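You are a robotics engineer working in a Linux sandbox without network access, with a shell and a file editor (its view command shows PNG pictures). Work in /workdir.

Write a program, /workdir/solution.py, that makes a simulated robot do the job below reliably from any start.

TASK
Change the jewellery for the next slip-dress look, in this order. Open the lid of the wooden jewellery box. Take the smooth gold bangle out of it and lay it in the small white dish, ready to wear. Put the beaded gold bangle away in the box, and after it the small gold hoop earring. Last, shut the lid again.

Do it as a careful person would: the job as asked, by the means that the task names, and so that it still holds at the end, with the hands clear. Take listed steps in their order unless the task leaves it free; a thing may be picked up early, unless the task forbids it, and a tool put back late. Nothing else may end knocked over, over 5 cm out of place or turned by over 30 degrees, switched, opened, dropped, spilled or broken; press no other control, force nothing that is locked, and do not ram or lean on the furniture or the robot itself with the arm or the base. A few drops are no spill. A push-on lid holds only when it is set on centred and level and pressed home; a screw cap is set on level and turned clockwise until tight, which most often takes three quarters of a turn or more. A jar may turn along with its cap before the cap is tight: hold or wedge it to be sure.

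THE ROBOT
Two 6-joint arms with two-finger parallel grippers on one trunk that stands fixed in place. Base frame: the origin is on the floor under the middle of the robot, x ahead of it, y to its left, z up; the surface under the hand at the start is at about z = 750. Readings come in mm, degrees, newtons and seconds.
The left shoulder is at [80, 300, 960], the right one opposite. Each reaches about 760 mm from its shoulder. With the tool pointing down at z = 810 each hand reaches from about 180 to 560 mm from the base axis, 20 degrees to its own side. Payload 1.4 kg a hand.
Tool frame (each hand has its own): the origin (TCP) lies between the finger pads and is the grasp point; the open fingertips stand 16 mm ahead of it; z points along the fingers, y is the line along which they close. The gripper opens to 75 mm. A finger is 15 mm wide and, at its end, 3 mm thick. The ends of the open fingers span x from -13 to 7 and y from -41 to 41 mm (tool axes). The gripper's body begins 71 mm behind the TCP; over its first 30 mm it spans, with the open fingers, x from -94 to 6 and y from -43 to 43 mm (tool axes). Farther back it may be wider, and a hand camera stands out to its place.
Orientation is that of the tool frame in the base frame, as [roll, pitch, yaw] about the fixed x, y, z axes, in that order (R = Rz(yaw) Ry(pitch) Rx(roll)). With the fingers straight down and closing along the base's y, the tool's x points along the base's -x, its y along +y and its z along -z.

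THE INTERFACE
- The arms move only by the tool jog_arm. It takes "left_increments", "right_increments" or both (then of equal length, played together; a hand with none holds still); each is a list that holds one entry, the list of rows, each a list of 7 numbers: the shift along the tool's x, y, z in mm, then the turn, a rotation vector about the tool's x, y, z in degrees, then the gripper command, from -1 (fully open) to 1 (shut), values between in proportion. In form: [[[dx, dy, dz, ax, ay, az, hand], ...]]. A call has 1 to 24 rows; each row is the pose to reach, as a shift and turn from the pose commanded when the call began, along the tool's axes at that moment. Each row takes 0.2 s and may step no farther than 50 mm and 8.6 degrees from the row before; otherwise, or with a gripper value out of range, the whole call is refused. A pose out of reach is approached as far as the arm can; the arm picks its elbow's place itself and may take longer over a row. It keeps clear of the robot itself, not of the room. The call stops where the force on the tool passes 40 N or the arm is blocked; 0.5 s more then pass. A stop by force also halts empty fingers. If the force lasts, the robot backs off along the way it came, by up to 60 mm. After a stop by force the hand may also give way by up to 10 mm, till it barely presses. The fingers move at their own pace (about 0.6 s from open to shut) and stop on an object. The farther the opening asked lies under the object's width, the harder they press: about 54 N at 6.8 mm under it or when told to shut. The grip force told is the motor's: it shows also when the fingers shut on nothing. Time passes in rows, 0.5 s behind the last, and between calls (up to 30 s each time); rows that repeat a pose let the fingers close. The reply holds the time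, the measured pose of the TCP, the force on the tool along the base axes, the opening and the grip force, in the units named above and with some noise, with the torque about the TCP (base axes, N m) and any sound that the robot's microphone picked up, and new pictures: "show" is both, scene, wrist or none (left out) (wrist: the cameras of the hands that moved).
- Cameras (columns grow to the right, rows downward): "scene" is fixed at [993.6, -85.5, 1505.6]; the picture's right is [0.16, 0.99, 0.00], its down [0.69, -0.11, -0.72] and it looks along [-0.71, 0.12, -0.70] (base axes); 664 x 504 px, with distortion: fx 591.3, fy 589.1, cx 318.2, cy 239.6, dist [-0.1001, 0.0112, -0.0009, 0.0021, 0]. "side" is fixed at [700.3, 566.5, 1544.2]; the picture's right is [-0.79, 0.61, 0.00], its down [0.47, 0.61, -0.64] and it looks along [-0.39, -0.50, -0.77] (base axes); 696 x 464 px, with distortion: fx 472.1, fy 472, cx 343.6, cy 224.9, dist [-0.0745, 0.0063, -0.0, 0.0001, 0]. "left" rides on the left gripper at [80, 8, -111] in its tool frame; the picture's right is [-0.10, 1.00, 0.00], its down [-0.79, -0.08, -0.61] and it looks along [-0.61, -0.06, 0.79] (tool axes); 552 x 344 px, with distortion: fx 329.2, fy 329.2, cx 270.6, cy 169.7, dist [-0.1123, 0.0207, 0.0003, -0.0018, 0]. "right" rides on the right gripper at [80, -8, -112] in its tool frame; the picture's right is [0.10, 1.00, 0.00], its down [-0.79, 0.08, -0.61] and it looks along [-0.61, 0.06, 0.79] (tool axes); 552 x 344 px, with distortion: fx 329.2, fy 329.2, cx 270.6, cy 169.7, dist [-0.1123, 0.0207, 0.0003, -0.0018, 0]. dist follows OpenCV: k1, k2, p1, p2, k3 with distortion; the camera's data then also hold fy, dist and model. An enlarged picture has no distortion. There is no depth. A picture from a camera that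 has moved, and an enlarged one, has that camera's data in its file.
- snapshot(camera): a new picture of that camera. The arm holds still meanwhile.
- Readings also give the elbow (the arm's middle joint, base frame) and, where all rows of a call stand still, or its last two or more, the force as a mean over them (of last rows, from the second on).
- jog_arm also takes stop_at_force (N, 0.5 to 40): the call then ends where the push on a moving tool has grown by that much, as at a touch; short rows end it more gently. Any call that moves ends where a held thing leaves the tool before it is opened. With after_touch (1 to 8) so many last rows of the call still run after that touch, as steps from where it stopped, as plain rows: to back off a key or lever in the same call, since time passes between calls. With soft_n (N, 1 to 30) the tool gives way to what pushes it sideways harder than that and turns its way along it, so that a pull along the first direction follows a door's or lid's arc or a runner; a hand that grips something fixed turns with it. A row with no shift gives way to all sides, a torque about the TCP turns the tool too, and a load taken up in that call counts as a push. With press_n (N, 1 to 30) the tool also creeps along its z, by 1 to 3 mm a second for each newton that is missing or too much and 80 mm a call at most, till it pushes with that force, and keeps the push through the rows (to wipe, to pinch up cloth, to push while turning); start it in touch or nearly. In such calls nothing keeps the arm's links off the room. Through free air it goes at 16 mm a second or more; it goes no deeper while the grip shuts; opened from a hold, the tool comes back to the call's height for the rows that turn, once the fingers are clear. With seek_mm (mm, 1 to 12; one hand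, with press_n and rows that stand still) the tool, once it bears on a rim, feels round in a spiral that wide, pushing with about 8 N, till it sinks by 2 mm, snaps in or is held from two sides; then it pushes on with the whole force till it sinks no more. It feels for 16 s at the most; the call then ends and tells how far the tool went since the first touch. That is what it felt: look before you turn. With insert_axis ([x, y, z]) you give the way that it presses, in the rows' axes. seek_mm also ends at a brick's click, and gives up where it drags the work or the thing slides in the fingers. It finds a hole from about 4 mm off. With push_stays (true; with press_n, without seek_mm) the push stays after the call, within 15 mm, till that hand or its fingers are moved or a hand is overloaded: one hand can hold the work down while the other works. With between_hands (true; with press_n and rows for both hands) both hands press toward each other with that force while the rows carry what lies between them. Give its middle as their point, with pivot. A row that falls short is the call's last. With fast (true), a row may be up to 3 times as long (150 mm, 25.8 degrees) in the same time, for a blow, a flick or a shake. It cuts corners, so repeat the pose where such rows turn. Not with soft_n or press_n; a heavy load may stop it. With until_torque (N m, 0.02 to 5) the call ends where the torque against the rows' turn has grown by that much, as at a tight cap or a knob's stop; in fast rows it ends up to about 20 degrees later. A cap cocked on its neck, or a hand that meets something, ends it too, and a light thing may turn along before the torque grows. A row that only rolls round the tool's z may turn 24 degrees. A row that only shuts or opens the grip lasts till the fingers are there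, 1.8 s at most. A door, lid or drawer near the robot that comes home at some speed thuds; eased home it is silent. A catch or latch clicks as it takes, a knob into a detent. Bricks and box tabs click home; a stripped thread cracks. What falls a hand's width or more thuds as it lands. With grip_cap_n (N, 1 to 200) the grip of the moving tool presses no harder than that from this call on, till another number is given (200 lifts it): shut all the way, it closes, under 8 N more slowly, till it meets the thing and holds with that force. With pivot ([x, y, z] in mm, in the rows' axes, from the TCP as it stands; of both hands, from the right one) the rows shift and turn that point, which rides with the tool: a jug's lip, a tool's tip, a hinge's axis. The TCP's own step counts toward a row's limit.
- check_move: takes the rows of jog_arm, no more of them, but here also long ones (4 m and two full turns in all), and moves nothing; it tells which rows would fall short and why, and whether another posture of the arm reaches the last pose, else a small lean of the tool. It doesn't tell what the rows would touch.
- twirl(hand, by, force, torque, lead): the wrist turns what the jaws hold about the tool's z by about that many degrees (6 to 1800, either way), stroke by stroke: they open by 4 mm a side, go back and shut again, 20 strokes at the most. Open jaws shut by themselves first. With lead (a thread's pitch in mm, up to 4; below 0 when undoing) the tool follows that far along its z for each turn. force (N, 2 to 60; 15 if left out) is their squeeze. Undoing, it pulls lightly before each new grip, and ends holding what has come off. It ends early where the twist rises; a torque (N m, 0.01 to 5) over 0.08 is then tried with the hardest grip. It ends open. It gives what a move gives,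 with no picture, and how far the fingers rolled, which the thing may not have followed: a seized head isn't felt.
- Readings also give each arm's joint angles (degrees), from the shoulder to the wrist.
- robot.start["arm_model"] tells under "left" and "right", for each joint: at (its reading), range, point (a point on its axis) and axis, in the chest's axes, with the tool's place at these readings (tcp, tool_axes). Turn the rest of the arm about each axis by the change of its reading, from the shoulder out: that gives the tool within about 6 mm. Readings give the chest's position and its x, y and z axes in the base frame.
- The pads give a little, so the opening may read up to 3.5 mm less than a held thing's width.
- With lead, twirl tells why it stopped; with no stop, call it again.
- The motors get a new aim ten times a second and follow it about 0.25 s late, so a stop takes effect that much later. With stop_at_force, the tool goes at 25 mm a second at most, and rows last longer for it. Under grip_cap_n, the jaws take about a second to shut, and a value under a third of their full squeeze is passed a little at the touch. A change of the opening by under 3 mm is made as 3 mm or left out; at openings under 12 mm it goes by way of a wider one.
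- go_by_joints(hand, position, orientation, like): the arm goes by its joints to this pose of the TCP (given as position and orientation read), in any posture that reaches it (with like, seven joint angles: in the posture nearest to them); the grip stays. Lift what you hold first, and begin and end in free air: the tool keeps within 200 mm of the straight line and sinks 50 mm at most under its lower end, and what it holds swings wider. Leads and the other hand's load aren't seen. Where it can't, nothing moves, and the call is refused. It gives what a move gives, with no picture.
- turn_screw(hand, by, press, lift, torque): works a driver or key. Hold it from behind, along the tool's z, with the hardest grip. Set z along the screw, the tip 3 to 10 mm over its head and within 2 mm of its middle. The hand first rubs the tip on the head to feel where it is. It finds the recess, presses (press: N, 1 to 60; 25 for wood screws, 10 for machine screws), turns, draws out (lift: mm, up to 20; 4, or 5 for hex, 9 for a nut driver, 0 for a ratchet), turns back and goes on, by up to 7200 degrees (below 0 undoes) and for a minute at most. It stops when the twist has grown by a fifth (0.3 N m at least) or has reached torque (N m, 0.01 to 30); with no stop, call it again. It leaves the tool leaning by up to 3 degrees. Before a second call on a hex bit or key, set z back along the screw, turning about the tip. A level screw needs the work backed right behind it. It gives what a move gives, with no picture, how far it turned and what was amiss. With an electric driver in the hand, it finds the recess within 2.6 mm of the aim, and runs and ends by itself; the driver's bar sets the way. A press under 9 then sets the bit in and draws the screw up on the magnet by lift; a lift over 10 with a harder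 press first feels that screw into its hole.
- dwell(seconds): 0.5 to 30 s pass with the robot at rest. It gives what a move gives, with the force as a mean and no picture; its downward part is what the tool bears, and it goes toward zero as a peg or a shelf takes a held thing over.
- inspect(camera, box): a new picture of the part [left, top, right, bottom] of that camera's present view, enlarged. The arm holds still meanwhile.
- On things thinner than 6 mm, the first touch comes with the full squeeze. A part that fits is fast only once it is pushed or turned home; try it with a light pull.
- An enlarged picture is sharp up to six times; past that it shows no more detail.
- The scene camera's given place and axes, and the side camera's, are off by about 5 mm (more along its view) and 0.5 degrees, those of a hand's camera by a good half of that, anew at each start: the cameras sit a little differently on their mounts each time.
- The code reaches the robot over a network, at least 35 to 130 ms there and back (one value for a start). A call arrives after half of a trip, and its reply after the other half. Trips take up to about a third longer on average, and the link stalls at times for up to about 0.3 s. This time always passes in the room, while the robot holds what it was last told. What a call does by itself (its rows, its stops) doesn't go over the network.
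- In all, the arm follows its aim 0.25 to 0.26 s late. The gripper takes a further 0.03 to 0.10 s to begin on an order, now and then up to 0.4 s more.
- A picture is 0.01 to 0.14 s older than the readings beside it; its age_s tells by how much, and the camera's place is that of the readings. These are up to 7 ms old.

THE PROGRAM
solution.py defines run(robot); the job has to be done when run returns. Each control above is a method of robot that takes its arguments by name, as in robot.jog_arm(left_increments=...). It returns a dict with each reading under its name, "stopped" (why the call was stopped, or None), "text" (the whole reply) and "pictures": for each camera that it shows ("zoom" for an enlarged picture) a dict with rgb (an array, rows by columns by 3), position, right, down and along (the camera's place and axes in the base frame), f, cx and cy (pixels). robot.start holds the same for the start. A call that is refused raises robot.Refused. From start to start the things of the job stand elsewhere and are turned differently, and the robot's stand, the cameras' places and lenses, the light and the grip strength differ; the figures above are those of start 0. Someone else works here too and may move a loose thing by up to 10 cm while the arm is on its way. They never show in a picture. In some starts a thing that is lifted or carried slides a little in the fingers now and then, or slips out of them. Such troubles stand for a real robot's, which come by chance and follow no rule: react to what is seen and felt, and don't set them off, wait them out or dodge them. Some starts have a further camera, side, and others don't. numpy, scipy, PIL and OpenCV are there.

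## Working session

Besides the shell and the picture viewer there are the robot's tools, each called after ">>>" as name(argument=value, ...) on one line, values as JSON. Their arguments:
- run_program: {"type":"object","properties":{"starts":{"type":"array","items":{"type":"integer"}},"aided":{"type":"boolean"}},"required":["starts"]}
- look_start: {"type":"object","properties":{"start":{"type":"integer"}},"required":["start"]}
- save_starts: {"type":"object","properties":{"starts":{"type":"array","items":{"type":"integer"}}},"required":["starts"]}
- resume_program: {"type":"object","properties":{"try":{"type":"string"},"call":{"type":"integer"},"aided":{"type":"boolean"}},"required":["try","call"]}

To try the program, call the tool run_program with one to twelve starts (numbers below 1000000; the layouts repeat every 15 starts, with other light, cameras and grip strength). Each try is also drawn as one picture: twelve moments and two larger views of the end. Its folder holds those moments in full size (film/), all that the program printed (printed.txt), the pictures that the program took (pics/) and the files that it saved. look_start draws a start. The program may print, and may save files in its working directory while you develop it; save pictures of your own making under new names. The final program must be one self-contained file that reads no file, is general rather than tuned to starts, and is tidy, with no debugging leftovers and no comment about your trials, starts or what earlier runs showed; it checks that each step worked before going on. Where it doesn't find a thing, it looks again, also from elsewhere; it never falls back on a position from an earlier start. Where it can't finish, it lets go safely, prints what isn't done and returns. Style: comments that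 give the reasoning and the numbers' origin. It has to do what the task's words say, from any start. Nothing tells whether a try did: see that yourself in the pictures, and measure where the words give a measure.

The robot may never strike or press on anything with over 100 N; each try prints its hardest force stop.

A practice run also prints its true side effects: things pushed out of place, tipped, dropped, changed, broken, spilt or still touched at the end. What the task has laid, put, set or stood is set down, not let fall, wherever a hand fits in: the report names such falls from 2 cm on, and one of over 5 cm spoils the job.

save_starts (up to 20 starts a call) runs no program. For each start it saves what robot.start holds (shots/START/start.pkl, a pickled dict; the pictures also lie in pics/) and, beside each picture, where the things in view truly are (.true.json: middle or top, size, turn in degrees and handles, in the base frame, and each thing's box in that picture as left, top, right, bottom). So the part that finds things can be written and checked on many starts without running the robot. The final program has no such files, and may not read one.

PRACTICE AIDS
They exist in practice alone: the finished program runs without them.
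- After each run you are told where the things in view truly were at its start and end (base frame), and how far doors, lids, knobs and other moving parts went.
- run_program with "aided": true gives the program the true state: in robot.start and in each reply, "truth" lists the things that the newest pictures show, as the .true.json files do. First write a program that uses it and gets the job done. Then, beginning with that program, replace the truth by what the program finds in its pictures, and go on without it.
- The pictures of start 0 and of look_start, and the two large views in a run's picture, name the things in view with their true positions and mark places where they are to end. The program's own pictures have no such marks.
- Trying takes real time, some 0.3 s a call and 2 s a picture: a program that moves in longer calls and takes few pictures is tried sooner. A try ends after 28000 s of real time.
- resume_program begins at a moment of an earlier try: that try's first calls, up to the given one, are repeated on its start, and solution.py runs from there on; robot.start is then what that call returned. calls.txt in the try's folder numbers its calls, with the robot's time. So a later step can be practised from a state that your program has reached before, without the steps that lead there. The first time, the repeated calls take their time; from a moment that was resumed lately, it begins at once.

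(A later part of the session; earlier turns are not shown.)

```bash
cd /workdir && cp dev/old/solution_v6.py solution.py && ls && ls runs | tail -20 && grep TRY runs/050_*/log.txt | head -150
```

```text
__pycache__
dev
pics
runs
sheet.py
shots
solution.py
start0
tr.py
047_start700576
048_start63004
048_start64502
048_start66008
048_start67507
048_start69000
048_start70501
048_start72003
048_start73505
048_start75006
048_start76509
048_start78012
048_start79513
049_start66008
049_start67507
049_start72003
050_start36
050_start66008
050_start67507
050_start700208
runs/050_start36/log.txt:[47] TRY 0 settle [[0.5, 1.1], [1.8, 1.2]]
runs/050_start36/log.txt:[58] TRY 0 move [[0.9, 2.3], [2.3, 2.6]]
runs/050_start36/log.txt:[70] TRY 0 relax [[0.5, 1.9], [0.6, 2.2], [0.9, 1.8]]
runs/050_start36/log.txt:[84] TRY 0 relax2 [[0.5, 2.8], [0.4, 3.0], [0.6, 0.6], [0.8, 0.9], [0.8, 0.8]]
runs/050_start36/log.txt:[96] TRY 0 settle [[-0.7, -1.3], [-1.2, -2.3]]
runs/050_start36/log.txt:[107] TRY 0 move [[-0.4, 0.6], [1.6, 1.6]]
runs/050_start36/log.txt:[119] TRY 0 relax [[0.9, 2.1], [1.1, 1.8], [0.8, 1.7]]
runs/050_start36/log.txt:[133] TRY 0 relax2 [[-1.2, 2.3], [-1.2, 2.6], [1.0, 0.9], [1.2, 1.2], [0.2, 0.6]]
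runs/050_start36/log.txt:[161] TRY 103 settle [[0.8, -1.5], [2.5, -1.9]]
runs/050_start36/log.txt:[172] TRY 103 move [[-2.0, -1.9], [1.2, -3.2]]
runs/050_start36/log.txt:[184] TRY 103 relax [[-0.4, 0.3], [0.0, 1.7], [-2.0, -3.9]]
runs/050_start36/log.txt:[196] TRY 103 relax2 [[-1.2, -1.2], [-2.1, -0.7], [-3.1, -3.5]]
runs/050_start36/log.txt:[208] TRY 103 settle [[0.8, -0.1], [2.1, -6.4]]
runs/050_start36/log.txt:[219] TRY 102 move [[-2.3, -2.6], [1.2, -4.6]]
runs/050_start36/log.txt:[231] TRY 103 relax [[-0.7, -1.8], [-1.0, -2.2], [-1.0, -4.6]]
runs/050_start36/log.txt:[243] TRY 103 relax2 [[0.6, 1.8], [0.9, 2.3], [-0.9, -2.0]]
runs/050_start36/log.txt:[256] TRY 103 settle [[0.1, -2.8], [0.3, -2.7]]
runs/050_start36/log.txt:[267] TRY 104 move [[0.5, 2.3], [1.2, -5.6]]
runs/050_start36/log.txt:[279] TRY 104 relax [[-1.0, 0.7], [-1.3, -3.1], [-1.0, -3.7]]
runs/050_start36/log.txt:[291] TRY 104 relax2 [[-0.4, 0.7], [-0.8, 2.0], [1.3, 3.0]]
runs/050_start36/log.txt:[304] TRY 102 settle [[-0.2, -3.2], [0.4, -0.2]]
runs/050_start36/log.txt:[315] TRY 104 move [[-3.5, 2.8], [-3.1, 3.1]]
runs/050_start36/log.txt:[327] TRY 104 relax [[-1.5, 1.9], [-1.6, 2.1], [-0.9, -0.2]]
runs/050_start36/log.txt:[339] TRY 104 relax2 [[-1.2, -0.2], [-1.0, -0.8], [-0.5, -4.8]]
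runs/050_start66008/log.txt:[48] TRY 1 settle [[-0.6, 0.2], [0.2, -0.2]]
runs/050_start66008/log.txt:[59] TRY 1 move [[1.0, 2.4], [2.3, 1.7]]
runs/050_start66008/log.txt:[71] TRY 1 relax [[-0.1, -0.2], [0.5, 0.0], [0.8, -0.0]]
runs/050_start66008/log.txt:[83] TRY 1 relax2 [[0.2, 1.0], [0.2, 1.4], [0.5, 1.5]]
runs/050_start66008/log.txt:[96] TRY 1 settle [[0.9, 0.2], [1.8, 0.8]]
runs/050_start66008/log.txt:[107] TRY 1 move [[-0.7, 2.3], [0.1, 2.1]]
runs/050_start66008/log.txt:[119] TRY 1 relax [[-0.3, 2.6], [-0.4, 3.0], [0.4, 3.1]]
runs/050_start66008/log.txt:[131] TRY 1 relax2 [[-2.0, 0.3], [-1.8, 0.5], [-2.0, 0.4]]
runs/050_start66008/log.txt:[160] TRY 105 settle [[-2.3, -2.1], [-0.3, 10.7]]
runs/050_start66008/log.txt:[171] TRY 105 move [[2.0, 2.1], [2.5, 3.1]]
runs/050_start66008/log.txt:[183] TRY 104 relax [[-0.4, 6.7], [1.5, 12.3], [-0.0, 16.8]]
runs/050_start66008/log.txt:[199] TRY 105 relax2 [[-1.4, 0.3], [-3.6, -2.1], [-0.3, -4.6], [-0.4, -5.0], [0.8, 2.9], [1.7, 10.0], [0.6, -3.2]]
runs/050_start66008/log.txt:[212] TRY 103 settle [[-0.1, -3.3], [1.3, -0.7]]
runs/050_start66008/log.txt:[223] TRY 104 move [[-1.9, -1.3], [0.2, -5.2]]
runs/050_start66008/log.txt:[235] TRY 105 relax [[-3.1, -3.9], [-2.1, 3.5], [-2.3, -3.5]]
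runs/050_start66008/log.txt:[251] TRY 105 relax2 [[-0.2, -1.2], [0.7, -4.8], [-3.3, 2.2], [-3.6, 6.0], [-2.2, -9.2], [-1.6, -14.1], [3.2, -5.4]]
runs/050_start66008/log.txt:[264] TRY 105 settle [[-0.4, -5.2], [2.5, -6.3]]
runs/050_start66008/log.txt:[275] TRY 102 move [[-1.0, 2.0], [-0.3, -3.6]]
runs/050_start66008/log.txt:[287] TRY 105 relax [[-1.0, 2.1], [-0.2, 7.0], [-0.3, -4.0]]
runs/050_start66008/log.txt:[303] TRY 105 relax2 [[-5.6, -2.1], [-4.3, -3.0], [0.2, -5.4], [2.2, -7.3], [-3.2, -3.0], [-4.1, -2.3], [-6.5, -2.4]]
runs/050_start66008/log.txt:[316] TRY 104 settle [[-5.7, -11.9], [-3.4, -5.5]]
runs/050_start67507/log.txt:[47] TRY 0 settle [[1.1, 1.5], [3.6, 2.3]]
runs/050_start67507/log.txt:[58] TRY 0 move [[0.0, 1.3], [0.7, 1.0]]
runs/050_start67507/log.txt:[70] TRY 0 relax [[3.9, 4.0], [3.4, 3.6], [1.6, 2.1]]
runs/050_start67507/log.txt:[82] TRY 0 relax2 [[1.5, 0.9], [1.4, 1.1], [1.3, 1.1]]
runs/050_start67507/log.txt:[94] TRY 0 settle [[1.1, 1.1], [1.1, -0.4]]
runs/050_start67507/log.txt:[105] TRY 0 move [[1.2, 1.2], [1.1, 1.2]]
runs/050_start67507/log.txt:[117] TRY 0 relax [[1.9, 1.6], [1.7, 1.8], [1.6, 1.7]]
runs/050_start67507/log.txt:[129] TRY 1 relax2 [[0.3, 0.5], [0.4, 0.8], [0.3, 0.7]]
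runs/050_start67507/log.txt:[154] TRY 105 settle [[-1.5, -0.7], [0.4, -2.4]]
runs/050_start67507/log.txt:[165] TRY 105 move [[1.4, 1.1], [2.6, 0.7]]
runs/050_start67507/log.txt:[177] TRY 105 relax [[-1.0, 0.4], [-1.4, 0.6], [-1.1, 0.6]]
runs/050_start67507/log.txt:[189] TRY 105 relax2 [[-1.6, 0.4], [-1.3, 0.7], [-0.9, 0.0]]
runs/050_start67507/log.txt:[202] TRY 105 settle [[-1.7, -0.3], [-1.1, 3.8]]
runs/050_start67507/log.txt:[213] TRY 105 move [[-1.7, -1.6], [-0.2, -1.8]]
runs/050_start67507/log.txt:[225] TRY 105 relax [[-2.2, -0.7], [-1.6, -2.0], [-1.1, -1.2]]
runs/050_start67507/log.txt:[237] TRY 105 relax2 [[-0.5, 1.1], [-0.5, 1.4], [-0.2, -1.6]]
runs/050_start67507/log.txt:[250] TRY 105 settle [[0.2, -5.2], [-0.8, -4.9]]
runs/050_start67507/log.txt:[261] TRY 105 move [[-2.3, 2.1], [0.5, -1.8]]
runs/050_start67507/log.txt:[273] TRY 105 relax [[-1.1, 0.6], [-1.4, -1.2], [-0.6, -1.1]]
runs/050_start67507/log.txt:[289] TRY 105 relax2 [[-0.3, -2.4], [-1.0, -5.3], [-0.4, -3.6], [-0.7, -4.5], [-0.3, 5.9], [-2.0, -2.0], [-1.1, 1.7]]
runs/050_start67507/log.txt:[301] TRY 105 settle [[1.1, -1.2], [1.2, -1.2]]
runs/050_start67507/log.txt:[312] TRY 105 move [[0.8, 2.1], [1.9, 2.1]]
runs/050_start67507/log.txt:[324] TRY 105 relax [[-2.5, -1.8], [-2.7, -1.6], [-2.4, -1.5]]
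runs/050_start67507/log.txt:[336] TRY 105 relax2 [[-0.5, 1.3], [-1.3, -0.2], [-1.5, -4.8]]
runs/050_start700208/log.txt:[48] TRY 1 settle [[0.0, -0.2], [-0.5, -1.0]]
runs/050_start700208/log.txt:[59] TRY 1 move [[-1.1, 0.1], [0.2, -0.5]]
runs/050_start700208/log.txt:[71] TRY 1 relax [[1.4, 3.0], [0.9, 2.8], [0.7, 2.4]]
runs/050_start700208/log.txt:[85] TRY 1 relax2 [[0.8, 3.6], [0.7, 3.9], [-1.4, -1.5], [-1.1, -0.9], [-0.5, -0.7]]
runs/050_start700208/log.txt:[97] TRY 1 settle [[-0.0, -0.8], [-0.7, -2.2]]
runs/050_start700208/log.txt:[108] TRY 0 move [[1.2, 2.6], [1.9, 1.9]]
runs/050_start700208/log.txt:[120] TRY 0 relax [[-0.0, 0.3], [0.3, 0.5], [-0.2, -1.0]]
runs/050_start700208/log.txt:[132] TRY 1 relax2 [[0.1, 0.7], [0.1, 1.0], [0.4, 1.1]]
runs/050_start700208/log.txt:[162] TRY 105 settle [[-1.1, 3.6], [2.0, 17.4]]
runs/050_start700208/log.txt:[173] TRY 105 move [[-0.8, 4.2], [1.6, 3.4]]
runs/050_start700208/log.txt:[185] TRY 105 relax [[-3.8, -3.8], [-4.0, -4.6], [-1.9, -4.9]]
runs/050_start700208/log.txt:[201] TRY 105 relax2 [[-9.0, -1.2], [-9.4, -5.2], [-4.8, -4.3], [-4.3, -5.4], [-7.7, 8.4], [-7.2, -0.5], [-9.8, -1.4]]
runs/050_start700208/log.txt:[214] TRY 103 settle [[-6.3, -11.0], [-4.9, -7.0]]
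runs/050_start700208/log.txt:[225] TRY 104 move [[-6.6, 4.0], [-5.9, 2.6]]
runs/050_start700208/log.txt:[237] TRY 105 relax [[-7.8, 4.8], [-8.9, -2.6], [-7.8, -2.4]]
runs/050_start700208/log.txt:[253] TRY 105 relax2 [[-4.8, -5.3], [-5.1, -5.1], [-9.3, 4.6], [-7.3, 7.7], [-6.8, -9.7], [-6.8, -3.1], [-3.4, -6.1]]
runs/050_start700208/log.txt:[266] TRY 105 settle [[-6.6, -7.2], [-7.9, -4.4]]
runs/050_start700208/log.txt:[277] TRY 105 move [[-4.6, 4.0], [-2.8, 6.5]]
runs/050_start700208/log.txt:[289] TRY 105 relax [[-7.8, -10.0], [-1.7, -6.1], [-5.5, 4.4]]
runs/050_start700208/log.txt:[305] TRY 105 relax2 [[-9.3, -2.8], [-8.0, -1.9], [-11.3, -0.9], [-9.6, 5.9], [-8.8, -5.4], [-9.2, -5.1], [-10.6, -4.5]]
runs/050_start700208/log.txt:[318] TRY 104 settle [[-11.6, -8.6], [-12.2, 2.0]]
runs/050_start700208/log.txt:[329] TRY 105 move [[-12.2, 1.7], [-14.6, -0.4]]
runs/050_start700208/log.txt:[341] TRY 103 relax [[-8.9, -6.9], [-9.3, -5.4], [-7.6, -0.3]]
runs/050_start700208/log.txt:[357] TRY 105 relax2 [[-11.6, -6.3], [-12.0, -6.1], [-9.3, -0.6], [-9.7, -5.0], [-10.7, -4.5], [-9.3, 4.6], [-8.0, 2.7]]
```

```bash
cd /workdir && cat dev/p5_job.py
```

```text
# ---------------------------------------------------------------------------------------------
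# The job
# ---------------------------------------------------------------------------------------------

DISH = "dish"
# The point of the lid's tab that is gripped (box frame). The fingertips reach 11 mm past it, which
# leaves them 4 mm from the lid.
TAB = np.array([-75.0, 0.0, 54.0])
TAB_WIDTH = 30.0
PADS = np.array([1.0, 0.0, 11.0])  # the middle of the pads' last 10 mm (tool frame)
# A ring is taken by its wall, one finger inside: the bangles are too wide for the gripper. side
# is +1 or -1: the way along the tool's y from the grip to the ring's middle.
Grasp = namedtuple("Grasp", "hand yaw lean bank side")


def opening_for(ring):
    """9 mm of air on each side of the wire covers the errors of sight and motion."""
    return 2 * ring.wire + 18


def outward(grasp):
    """The way from the ring's middle to the gripped wall."""
    return heading(grasp.yaw - 90 * grasp.side)


def flat_on(ring, lean):
    """Whether all of a finger's 15 mm end gets down to about the middle of the wire. If not, only
    its corner pinches."""
    return 15 * np.sin(np.radians(lean)) < 1.25 * ring.wire


def grasp_pose(ring, middle, grasp):
    """The fingertips level with the ring's underside, their pinch abreast of its middle."""
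    back = 7.0 if flat_on(ring, grasp.lean) else 3.0
    tip = middle + ring.radius * outward(grasp) - back * heading(grasp.yaw) - ring.wire * UP
    return tool_at(tip, attitude(grasp.yaw, grasp.lean, grasp.bank), TIP)


def is_steep(find):
    """Propped up by more than the dish's rim or another ring would do."""
    return np.linalg.norm(find.tilt) > 28


def in_box(hand, point, margin=0.0):
    return (np.abs(apply(inv(hand.box), point)[:2]) < INSIDE - margin).all()


def apart(a, b):
    return np.linalg.norm(a[:2] - b[:2])


def hover_over(hand, T):
    """Straight above a pose, with the fingertips over the box's rim or 40 mm over the table."""
    tip = apply(T, TIP)
    return raised(T, max(0, TABLE + (BOX_RIM + 22 if in_box(hand, tip) else 40) - tip[2]))


def cross_rays(sights, height):
    """The point nearest to the lines of sight (eye, point, error in mm), about at a height."""
    A = np.outer(UP, UP) / 3.0 ** 2  # the calibration knows heights to about 3 mm
    b = A @ UP * height
    for eye, point, error in sights:
        d = point - eye
        across = (np.eye(3) - np.outer(d, d) / (d @ d)) / error ** 2
        A, b = A + across, b + across @ eye
    return np.linalg.solve(A, b)


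class Job:
    def __init__(self, robot):
        self.robot = robot
        self.hands = [Hand(robot, side) for side in ("left", "right")]
        self.cameras = [name for name in ("scene", "side") if name in robot.start["pictures"]]
        self.busy = None  # the hand that is out over the table
        self.known = {}  # where each thing was last seen
        self.upset = False  # whether a step has had to be tried again

    def try_again(self, setback):
        log("SETBACK", setback)  # DEV
        print("Trying again:", setback)
        self.upset = True

    # --- sharing the table between the arms

    def use(self, hand):
        """One arm works at a time; the other waits at home."""
        if self.busy not in (None, hand):
            self.busy.travel(self.busy.home)
        self.busy = hand
        return hand

    def nearest_first(self, point):
        return sorted(self.hands, key=lambda hand: apart(hand.points[0], point))

    def preferring(self, hand, point):
        return sorted(self.nearest_first(point), key=lambda each: each is not hand)

    def see_box(self, hand, view, lids=()):
        """Measure the box again; it is light and slides. The other arm learns of the change."""
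        before = hand.state[:4].copy()
        hand.doubt_box(2, 1, 2)
        seen = hand.see_box(view, lids)
        log("   box", seen, hand.state[:4], hand.state[:4] - before, getattr(view, "fit", [0])[:3], TRUTH("jewellery box lid")["now"])  # DEV
        for other in self.hands:
            if other is not hand:
                other.state[:4] += hand.state[:4] - before
                other.doubt_box(2, 1, 2)
        return seen

    def fixed_views(self):
        self.use(None)
        for name in self.cameras:
            yield take_view(self.robot, name)

    def go_and_look(self, hand, target, distance, yaws, leans, bank=0.0, above=10.0, see=()):
        """Look at a point from the first attitude that is in reach and clear of the box, and from
        which the box hides none of the points in see. None if there is no such attitude."""
        for lean, yaw, farther in product(leans, yaws, (0, 40, 80)):
            T = hand.aim(target, attitude(yaw, lean, bank), distance + farther, above)
            eye = (T @ hand.mount)[:3, 3]
            if apply(T, TIP)[2] < TABLE + 55 or hand.room(T) < 18:
                continue
            if len(see) and (first_hit(hand.obstacles, eye, see - eye) < 1).mean() > 0.15:
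                continue
            if hand.reaches(T):
                self.use(hand).travel(T)
                return hand.look()
        return None

    # --- the box and its lid

    def box_views(self):
        """Pictures that may show the box: the fixed cameras', then the hands' from high up."""
        yield from self.fixed_views()
        for hand in self.hands:
            target = np.array([470, 0.2 * hand.points[0, 1], TABLE])
            view = self.go_and_look(hand, target, 420, [hand.bearing(target)], range(0, 40, 5))
            if view:
                yield view

    def find_box(self):
        for view in self.box_views():
            place, match = spot_box(view, 0)
            if match > 1.3:
                return place
        raise Trouble("the box is nowhere to be seen")

    def calibrate(self, hand):
        """The readings are off by millimetres and degrees, far too much for an earring. The shut
        box has a known size and stands on the table, so views of it from several sides calibrate
        the arm, and place the box as that arm has to reach it."""
        inward = -np.sign(hand.points[0, 1])
        # The views disagree if the box is moved between them; glare alone costs up to a fifth.
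        for swing, enough in ((0, 0.85), (-15, 0.8), (15, 0.75)):
            place, target = hand.state[BOX], apply(hand.box, [0, 0, 30])
            views = [self.go_and_look(hand, target, distance,
                                      [hand.bearing(target) + inward * yaw + swing],
                                      range(lean, lean + 30, 4), inward * bank)
                     for yaw, lean, bank, distance in [(0, 0, 0, 330), (35, -10, 0, 300),
                                                       (30, 15, 12, 300), (-30, 10, -12, 290),
                                                       (-45, -5, 8, 320), (-10, 30, 0, 290)]]
            views = [view for view in views if view]
            share = hand.calibrate(views) if len(views) > 2 else 0
            log("cal", hand.side, "%.2f" % share, hand.tries, hand.mount_shift, hand.state[:10], ["%.2f" % v.fit[0] for v in views if hasattr(v, "fit")])  # DEV
            if share > enough:
                return
            hand.forget(place)
            hand.state[BOX] = self.find_box()
        raise Trouble("the %s hand's camera doesn't make out the box" % hand.side)

    def get_ready(self):
        first, second = self.hands
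        first.state[BOX] = second.state[BOX] = self.find_box()
        self.calibrate(first)
        second.state[BOX] = first.state[BOX]
        self.calibrate(second)
        # The arms' errors explain up to 40 mm between their measures; more, and it was moved.
        if apart(first.state, second.state) > 40:
            first.state[BOX] = second.state[BOX]
            first.doubt_box(20, 5, 0)

    def measure_lid(self, hand):
        """The lid's angle, from a slanting view that shows it against the table."""
        inward = -np.sign(hand.points[0, 1])
        for slant, distance in [(45, 350), (20, 400), (65, 380), (0, 460), (35, 480), (45, 350)]:
            before = hand.state[BOX]
            view = self.go_and_look(hand, apply(hand.box, [10, 0, 55]), distance,
                                    [before[2] + inward * slant], range(0, 40, 5), above=4)
            hand.doubt_box(0, 0, 5)
            if view and self.see_box(hand, view, lids=range(0, 106, 15)):
                if apart(hand.state, before) < 10:
                    return hand.lid
                hand.doubt_box(8, 3, 0)  # it has been moved: a second view makes sure
        raise Trouble("the box is out of sight")

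    def tab_pose(self, hand, angle, lean, clear=False):
        """The pose that grips the tab, or that is drawn back clear of it."""
        return tool_at(apply(hand.box @ lid_swing(angle), TAB), attitude(hand.state[2], lean),
                       PADS + 34 * clear * UP)

    def swing_lid(self, hand, goal, lean, wary):
        """Pinch the tab by its sides and lead it round the hinge. The tab turns between the pads,
        so the hand keeps its attitude; leaning forward keeps its body off the open lid."""
        self.use(hand).set_fingers(TAB_WIDTH + 25)
        hand.travel(self.tab_pose(hand, hand.lid, lean, clear=True))
        before = hand.state[:4].copy()
        seen = self.see_box(hand, hand.look())
        if (wary and not seen) or np.abs(hand.state[:4] - before).max() > 10:
            raise Setback("the box isn't seen where it was")
        try:
            T = self.tab_pose(hand, hand.lid, lean)
            hand.settle(T, step=10)
            # 10 N holds the light lid and still lets the tab turn.
            width = hand.set_fingers(0, force=10, rows=8)
            log("tab", width, gap(T, hand.pose))  # DEV
            # A grip that is off by more would jam the lid and drag the box along.
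            if abs(width - TAB_WIDTH) < 4 and np.hypot(*gap(T, hand.pose)[[0, 2]]) < 5.5:
                # The last degrees go in small rows, so that the lid comes home without a thud,
                # and one degree too far, which the soft arm turns into a light push.
                ease = goal + np.sign(hand.lid - goal) * np.array([8, 5, 3, 1.5, 0.5, 0, -1])
                arc = np.linspace(hand.lid, ease[0], int(abs(hand.lid - goal) / 5) + 2)[1:]
                hand.move(*[self.tab_pose(hand, a, lean) for a in np.r_[arc, ease]], step=14)
        finally:
            # However far the hand got, that is about where the lid is now.
            x, _, z = apply(inv(hand.box) @ hand.pose, PADS) - HINGE
            tab = TAB - HINGE
            for each in self.hands:
                each.state[LID] = np.degrees(np.arctan2(z, -x) - np.arctan2(tab[2], -tab[0]))
            log("swung", hand.opening, hand.state[LID])  # DEV
            hand.set_fingers(TAB_WIDTH + 25)
            hand.move(self.tab_pose(hand, hand.lid, lean, clear=True), step=12)

    def lid_hand(self):
        """An arm and a lean that reach the tab all the way round, best with a well bent elbow."""
        hands = self.nearest_first(self.hands[0].box[:3, 3])
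        for elbow, hand, lean in product((26, 15), hands, (38, 44, 32, 50, 58)):
            if hand.reaches(*[self.tab_pose(hand, angle, lean, clear)
                              for angle, clear in product((0, 50, LID_OPEN), (0, 1))], elbow=elbow):
                return hand, lean
        raise Trouble("the lid's tab is out of reach")

    def set_lid(self, goal):
        """Open or shut the lid, and see that it is."""
        for attempt in range(6):
            hand, lean = self.lid_hand()
            try:
                if attempt or not goal:
                    self.free_hand()
                    # Open: past upright, out of the hand's way. Shut: as near as can be seen.
                    if abs(self.measure_lid(hand) - goal) < (10 if goal else 1.2):
                        return
                # The close view is the poorer one: its failing only counts every other time.
                self.swing_lid(hand, goal, lean, wary=attempt % 2 == 0)
            except Setback as setback:
                self.try_again(setback)
        raise Trouble("the lid doesn't follow")

    # --- finding the dish and the rings

    def rest_height(self, hand, thing, point):
        if thing is DISH:
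            return TABLE + DISH_RIM
        in_dish = DISH in self.known and apart(self.known[DISH].at, point) < 25
        return TABLE + thing.wire + (BOX_FLOOR if in_box(hand, point) else 6 if in_dish else 0)

    def ring_places(self, hand, view, ring, near, half):
        """The places within half mm of a point where a view shows a ring, the best first."""
        avoid = []
        for _ in range(2):
            at = near
            for reach, step in [(half, 2.0), (6, 0.6)]:
                plane = pose(np.r_[at[:2], self.rest_height(hand, ring, at)])
                flat = match_ring(view, ring, plane, reach, step, avoid)
                at = flat.at
            close = np.linalg.norm(at - view.T[:3, 3]) < 500
            find = match_leaning(view, ring, flat) if close else flat
            log("   match", ring[0], find.at, "%.2f %.2f" % (find.score, find.seen), find.yaw, find.tilt[:2], ring in (SMOOTH, BEADED) and "%.1f" % ripple(view, ring_frame(ring, find)))  # DEV
            # A score is about the share of the outline that is there; stray gold is rare.
            if find.score < 0.3 or find.score * find.seen < 0.22:
                break
            avoid.append(at)
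            # The bangles are nearly of a size. From close by, the dark gaps between beads make a
            # ripple of 10 per cent or more; grain and glints on a smooth wire make half of that.
            if not close or ring is EARRING or (ring is BEADED) == any(
                    ripple(view, ring_frame(ring, each)) > 7 for each in (flat, find)):
                yield find
        if np.linalg.norm(hand.box[:3, 3] - view.T[:3, 3]) < 500:
            find = match_propped(view, ring, hand.box)
            log("   propped", find.at, "%.2f" % find.score, find.tilt[:2])  # DEV
            # An edge of the box may pass for a third of a steep ring, and a row of beads for
            # nearly half of an earring.
            if find.score > (0.5 if ring is EARRING else 0.36):
                yield find

    def matches(self, hand, view, thing, near, half):
        return (dish_places(view, near, half) if thing is DISH else
                self.ring_places(hand, view, thing, near, half))

    def guesses(self, thing):
        """Places worth a close look: the last known, then what the fixed cameras show, then the
        inside of the box, then what the hands' cameras show as they go over the table."""
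        if thing in self.known:
            yield self.known[thing].at
        hand = self.hands[0]
        others = [find.at for other, find in self.known.items() if other not in (thing, DISH)]
        for view in self.fixed_views():
< truncated lines 309-400 >
..., 18, -18)):
        """A grip that serves both ends, and its cost; (None, inf) if this arm can't do both.
        Small leans pinch best; a bank lifts one fingertip, so it is only for passing the lid."""
        def extra(grasp):
            out = outward(grasp)
            if ring is EARRING and out @ heading(find.yaw) > np.cos(np.radians(75)):
                return np.inf  # too near its gap
            finger = find.at + out * (ring.radius + opening_for(ring) / 2 + 2)
            return (sum(6 for at, size in self.neighbours(ring) if apart(at, finger) < size + 6)
                    + sum(3 for way in missed if out @ way > 0.8)
                    + np.linalg.norm(find.tilt) - out @ find.tilt)  # by its low end, if it leans

        # At 10 and 15 degrees the far part of a finger's end would ride on the upper half of the
        # earring's thin wire and squeeze it out. With more lean, the corner pinches alone.
        leans = [lean for lean in range(0, 46, 5) if ring is not EARRING or lean not in (10, 15)]
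        options = [(None, np.inf)]
        for bank, lean, side in product(banks, leans, (-1, 1)):
            grasp, cost = self.best_yaw(ring, find.at, Grasp(hand, 0, lean, bank, side), extra)
            if grasp:
                cost += self.delivery(ring, goal, grasp)[1] + lean / 8 + abs(bank) / 3
                if ring is EARRING and not flat_on(ring, lean):
                    cost += 4  # it may swivel on the corner
                if cost < np.inf:
                    options.append((grasp, cost))
            if sum(cost < 20 for _, cost in options) > 5 or len(options) > 16:
                break
        log("plan", hand.side, ring.name, [("%.1f" % c, round(g.yaw), *g[2:]) for g, c in options[1:]])  # DEV
        return min(options, key=lambda option: option[1])

    def is_handy(self, ring, find, limit):
        """Whether an arm can take the ring from there to its goal, the lid being open, at less
        than this cost. In the open a grip costs about 10; at full stretch, about 18."""
        for hand in self.nearest_first(find.at):
            lid, hand.state[LID] = hand.lid, LID_OPEN
            cost = self.plan(hand, ring, find, self.goal(hand, ring), banks=[0])[1]
            hand.state[LID] = lid
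            if cost < limit:
                return True
        return False

    def stopover(self, seer, view, ring, missed):
        """A grip, and a bare spot on the table at which the ring is handy: one close by, but
        rather within 420 mm of an arm's foot, where the fingers can stand upright."""
        find, views = self.known[ring], [view, *self.fixed_views()]
        spots = [np.r_[(find.at + distance * way)[:2], TABLE + ring.wire]
                 for distance, way in product((60, 110, 170, 240, 320), SPOKES[::3])]
        spots.sort(key=lambda spot: apart(spot, find.at) + 2 * max(
            420, min(apart(spot, hand.points[0]) for hand in self.hands)))
        for spot in spots:
            if (not in_box(seer, spot, -ring.radius - 35)
                    and all(apart(at, spot) > size + ring.radius + 25
                            for at, size in self.neighbours(ring))
                    and any(is_bare(each, spot, ring.radius + 25, find.at) for each in views)
                    and self.is_handy(ring, Find(spot, yaw=find.yaw), 16)):
                for hand in self.preferring(seer, find.at):
                    grasp = self.plan(hand, ring, find, spot, missed)[0]
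                    if grasp:
                        return grasp, spot
        return None, None

    def choose(self, seer, view, ring, missed):
        """A grip, and None or, where neither arm can go all the way, a stopover."""
        find, plans = self.known[ring], []
        for hand in self.preferring(seer, find.at):
            plans.append(self.plan(hand, ring, find, self.goal(hand, ring), missed))
            if plans[0][1] < 25:
                break
        grasp = min(plans, key=lambda plan: plan[1])[0]
        return (grasp, None) if grasp else self.stopover(seer, view, ring, missed)

    # --- moving a ring

    def pick(self, ring, grasp, eye):
        """True if the ring, last seen from eye, is lifted."""
        hand, middle = grasp.hand, self.known[ring].at
        self.use(hand).set_fingers(opening_for(ring))
        hover = hover_over(hand, grasp_pose(ring, middle, grasp))
        hand.travel(pose(-20 * heading(grasp.yaw)) @ hover)
        # A last look shows that it is still there, and crossing the two looks gives its height.
        view, frame = hand.look(), ring_frame(ring, self.known[ring])
        find, centre = match_ring(view, ring, frame, 14, 0.6), frame[:3, 3]
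        log("  hover", find.at - centre, "%.2f %.2f" % (find.score, find.seen))  # DEV
        tells = find.seen > 0.35 and not is_steep(self.known[ring])
        if tells and find.score < 0.17:
            raise Setback("the %s isn't where it was" % ring.name)
        if tells and find.score > 0.45:
            sights = [(eye, centre, 1.5), (view.T[:3, 3], find.at, 0.7)]
            middle = middle + cross_rays(sights, centre[2]) - centre
        T = grasp_pose(ring, middle, grasp)
        hand.move(hover_over(hand, T))
        hand.settle(raised(T, 2 * ring.wire + 8))
        # The arm is soft: aiming 6 mm too low lays the fingertips on the surface with about 2 N.
        hand.move(raised(T, -6), step=4)
        if grasp.bank:  # the lower fingertip rises as the fingers close: follow it down
            hand.set_fingers(13)
            hand.move(raised(T, -3), step=4)
        log("  down", middle - self.known[ring].at, gap(T, hand.pose), TRUTH(ring))  # DEV
        width = hand.set_fingers(0, force=20, rows=7)
        log("  width", width, gap(T, hand.pose), TRUTH(ring))  # DEV
        if not 0.8 * ring.wire < width < 3.2 * ring.wire:  # nothing, or more than the one wire
            return False
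        # The pads squeeze the wire about 1.5 mm toward their ends.
        pinch = pose(middle + ring.radius * outward(grasp) - 1.5 * UP,
                     turn([0, 0, grasp.yaw + 90 - 90 * grasp.side]))
        hand.held = Held(ring, inv(T) @ pinch, T)
        hand.move(raised(T, 10), hover_over(hand, T), step=12)
        log("  lifted", hand.opening, TRUTH(ring))  # DEV
        return True

    def see_goal(self, ring, grasp, wary):
        """The dish or the box may have been moved meanwhile: look, keeping the ring low. The ring
        spoils the view, so a failure to see the place only counts if wary."""
        hand = grasp.hand
        for farther in (0, 80, 30):
            goal = self.goal(hand, ring)
            there = self.delivery(ring, goal, grasp)[0] or grasp
            target, distance = (goal, 230) if ring is SMOOTH else (apply(hand.box, [0, 0, 25]), 280)
            yaws, leans = [there.yaw, hand.bearing(goal)], range(there.lean, there.lean + 31, 5)
            view = self.go_and_look(hand, target, distance + farther, yaws, leans, there.bank, 13)
            if view is None:
                continue
            hand.see_held(view)
            if ring is SMOOTH:
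                seen = next(dish_places(view, goal, 150), None)
                self.known[DISH] = seen or self.known[DISH]
            else:
                seen = self.see_box(hand, view)
            if seen and apart(self.goal(hand, ring), goal) < 15:
                return
        if wary:
            raise Setback("the place for the %s isn't where it was" % ring.name)

    def lay_down(self, hand, T):
        """Lower the ring to a pose and let go of it."""
        ring, frame = hand.held.ring, hand.held.frame
        hand.travel(hover_over(hand, T))
        hand.settle(hover_over(hand, T))
        try:
            hand.move(raised(T, 10), step=14)
            if hand.pose[2, 3] > T[2, 3] + 22:
                raise Setback("something is in the way of the %s" % ring.name)
            hand.settle(T, step=4)
        except Setback as setback:
            # A stop this low only means that the ring has touched down. A bangle that is tipped
            # by 30 degrees does so 15 mm early, which may push it out of the fingers.
            if hand.pose[2, 3] > T[2, 3] + (6 if hand.held else 15):
                raise
            print("The %s has touched down early; %s" % (ring.name, setback))
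        log("  placed", gap(T, hand.pose), hand.opening, TRUTH(ring))  # DEV
        hand.held = None
        self.known[ring] = Find((T @ frame)[:3, 3])
        hand.set_fingers(max(hand.opening + 7, 13))
        hand.move(raised(T, 12), hover_over(hand, T), step=12)
        log("  released", TRUTH(ring))  # DEV

    def place(self, ring, grasp, goal):
        hand = grasp.hand
        grasp = self.delivery(ring, goal, grasp)[0]
        if grasp is None:
            raise Setback("the place for the %s is out of reach" % ring.name)
        T = grasp_pose(ring, goal, grasp)
        self.lay_down(hand, pose((goal - (T @ hand.held.frame)[:3, 3]) * [1, 1, 0]) @ T)

    def free_hand(self):
        """Leave the working hand open and off the table; what it holds goes back where it was."""
        hand = self.busy
        if hand is None:
            return
        if hand.held:
            hand.move(hover_over(hand, hand.pose), step=12)
            self.lay_down(hand, hand.held.taken_at)
        if hover_over(hand, hand.pose)[2, 3] > hand.pose[2, 3] + 8:
            hand.set_fingers(hand.opening + 12)
            hand.move(hover_over(hand, hand.pose), step=12)
        if hand.grip > -1:
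            hand.set_fingers(FULL_OPENING)

    def off_place(self, hand, view, ring):
        """How many mm too far out the ring lies; 0 or less if it is in its place."""
        at = self.known[ring].at
        if ring is not EARRING and is_steep(self.known[ring]):
            return np.inf
        if ring is not SMOOTH:
            return (np.abs(apply(inv(hand.box), at)[:2]) + ring.radius - INSIDE).max() - 2
        if in_box(hand, at):
            return np.inf
        view.ring = ring_points(ring, ring_frame(ring, self.known[ring]))
        dish = next(dish_places(hand.place_view(view), at, 30), None)
        if dish:
            self.known[DISH] = dish
        else:
            self.find(DISH, hand)
        # The dish's rim is 11 to 18 mm from the outside of a bangle in its middle.
        return apart(at, self.known[DISH].at) - 13

    def put(self, ring, laid=False):
        """Bring a ring to its place and see it lie there. One that slips out, or isn't where it
        was, is looked for and taken again. One that was laid before may lie 7 mm farther aside."""
        missed, lifts, hand, slack = [], 0, None, 7 * laid
        unsure = not laid  # of where the dish or the box stands
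        for _ in range(9):
            try:
                self.free_hand()
                if ring is SMOOTH and unsure:
                    hand = self.find(DISH)[0]
                    self.known.setdefault(ring, Find(apply(hand.box, [0, 0, BOX_FLOOR])))
                elif unsure and lifts:
                    self.measure_lid(hand)
                unsure = False
                seer, view = self.find(ring, hand)
                off = self.off_place(seer, view, ring)
                log("off", off)  # DEV
                if laid and off <= slack:
                    return
                # One that has fallen into its place or lies a little aside is set down anew, but
                # left in peace where it can't be gripped.
                grasp, spot = self.choose(seer, view, ring, missed)
                if off < 7 and (grasp is None or len(missed) >= 2):
                    return
                if grasp is None:
                    raise Trouble("neither hand can take the %s" % ring.name)
                hand, laid = grasp.hand, False
                if hand is seer:  # otherwise that arm has to see it for itself first
                    missed.append(outward(grasp))
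                    if self.pick(ring, grasp, view.T[:3, 3]):
                        missed, lifts = [], lifts + 1
                        if spot is None:
                            self.see_goal(ring, grasp, wary=lifts % 2 == 1)
                        self.place(ring, grasp, self.goal(hand, ring) if spot is None else spot)
                        laid = True
            except Setback as setback:
                self.try_again(setback)
                unsure = bool(self.busy and self.busy.held)
        raise Trouble("the %s won't go into its place" % ring.name)

    def lay_out(self):
        self.put(SMOOTH)
        self.upset = False  # only later setbacks can disturb it

    def check_bangles(self):
        """What has slipped or been fetched again may have struck a bangle that was already laid."""
        if self.upset:
            self.put(SMOOTH, laid=True)
            self.put(BEADED, laid=True)

    def make_room(self):
        """The open lid would shield a ring that lies close beside it: move that one off first."""
        for ring in (EARRING, BEADED):
            missed, hand = [], None
            for _ in range(5):
                try:
                    self.free_hand()
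                    seer, view = self.find(ring, hand)
                    if self.is_handy(ring, self.known[ring], 22):
                        break
                    self.find(DISH)
                    grasp, spot = self.stopover(seer, view, ring, missed)
                    if grasp is None:
                        break
                    hand = grasp.hand
                    if hand is seer:
                        missed.append(outward(grasp))
                        if self.pick(ring, grasp, view.T[:3, 3]):
                            self.place(ring, grasp, spot)
                except Setback as setback:
                    self.try_again(setback)
        self.free_hand()

    def finish(self):
        """Empty the hands and take them home; a slip on the way needs a second go."""
        for _ in range(3):
            try:
                self.free_hand()
                return self.use(None)
            except (Trouble, self.robot.Refused) as trouble:
                print("Not home yet:", trouble)


def run(robot):
    job = Job(robot)
    steps = [("find the box", job.get_ready),
             ("find the jewellery", job.make_room),
             ("open the lid", lambda: job.set_lid(LID_OPEN)),
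             ("lay the smooth bangle in the dish", job.lay_out),
             ("put the beaded bangle in the box", lambda: job.put(BEADED)),
             ("put the earring in the box", lambda: job.put(EARRING)),
             ("check the bangles", job.check_bangles),
             ("shut the lid", lambda: job.set_lid(0))]
    for done, (_, step) in enumerate(steps):
        try:
            step()
        except (Trouble, robot.Refused) as trouble:
            log("TROUBLE", trouble)  # DEV
            print("Not done, as %s: %s." % (trouble, "; ".join(name for name, _ in steps[done:])))
            break
    job.finish()
```

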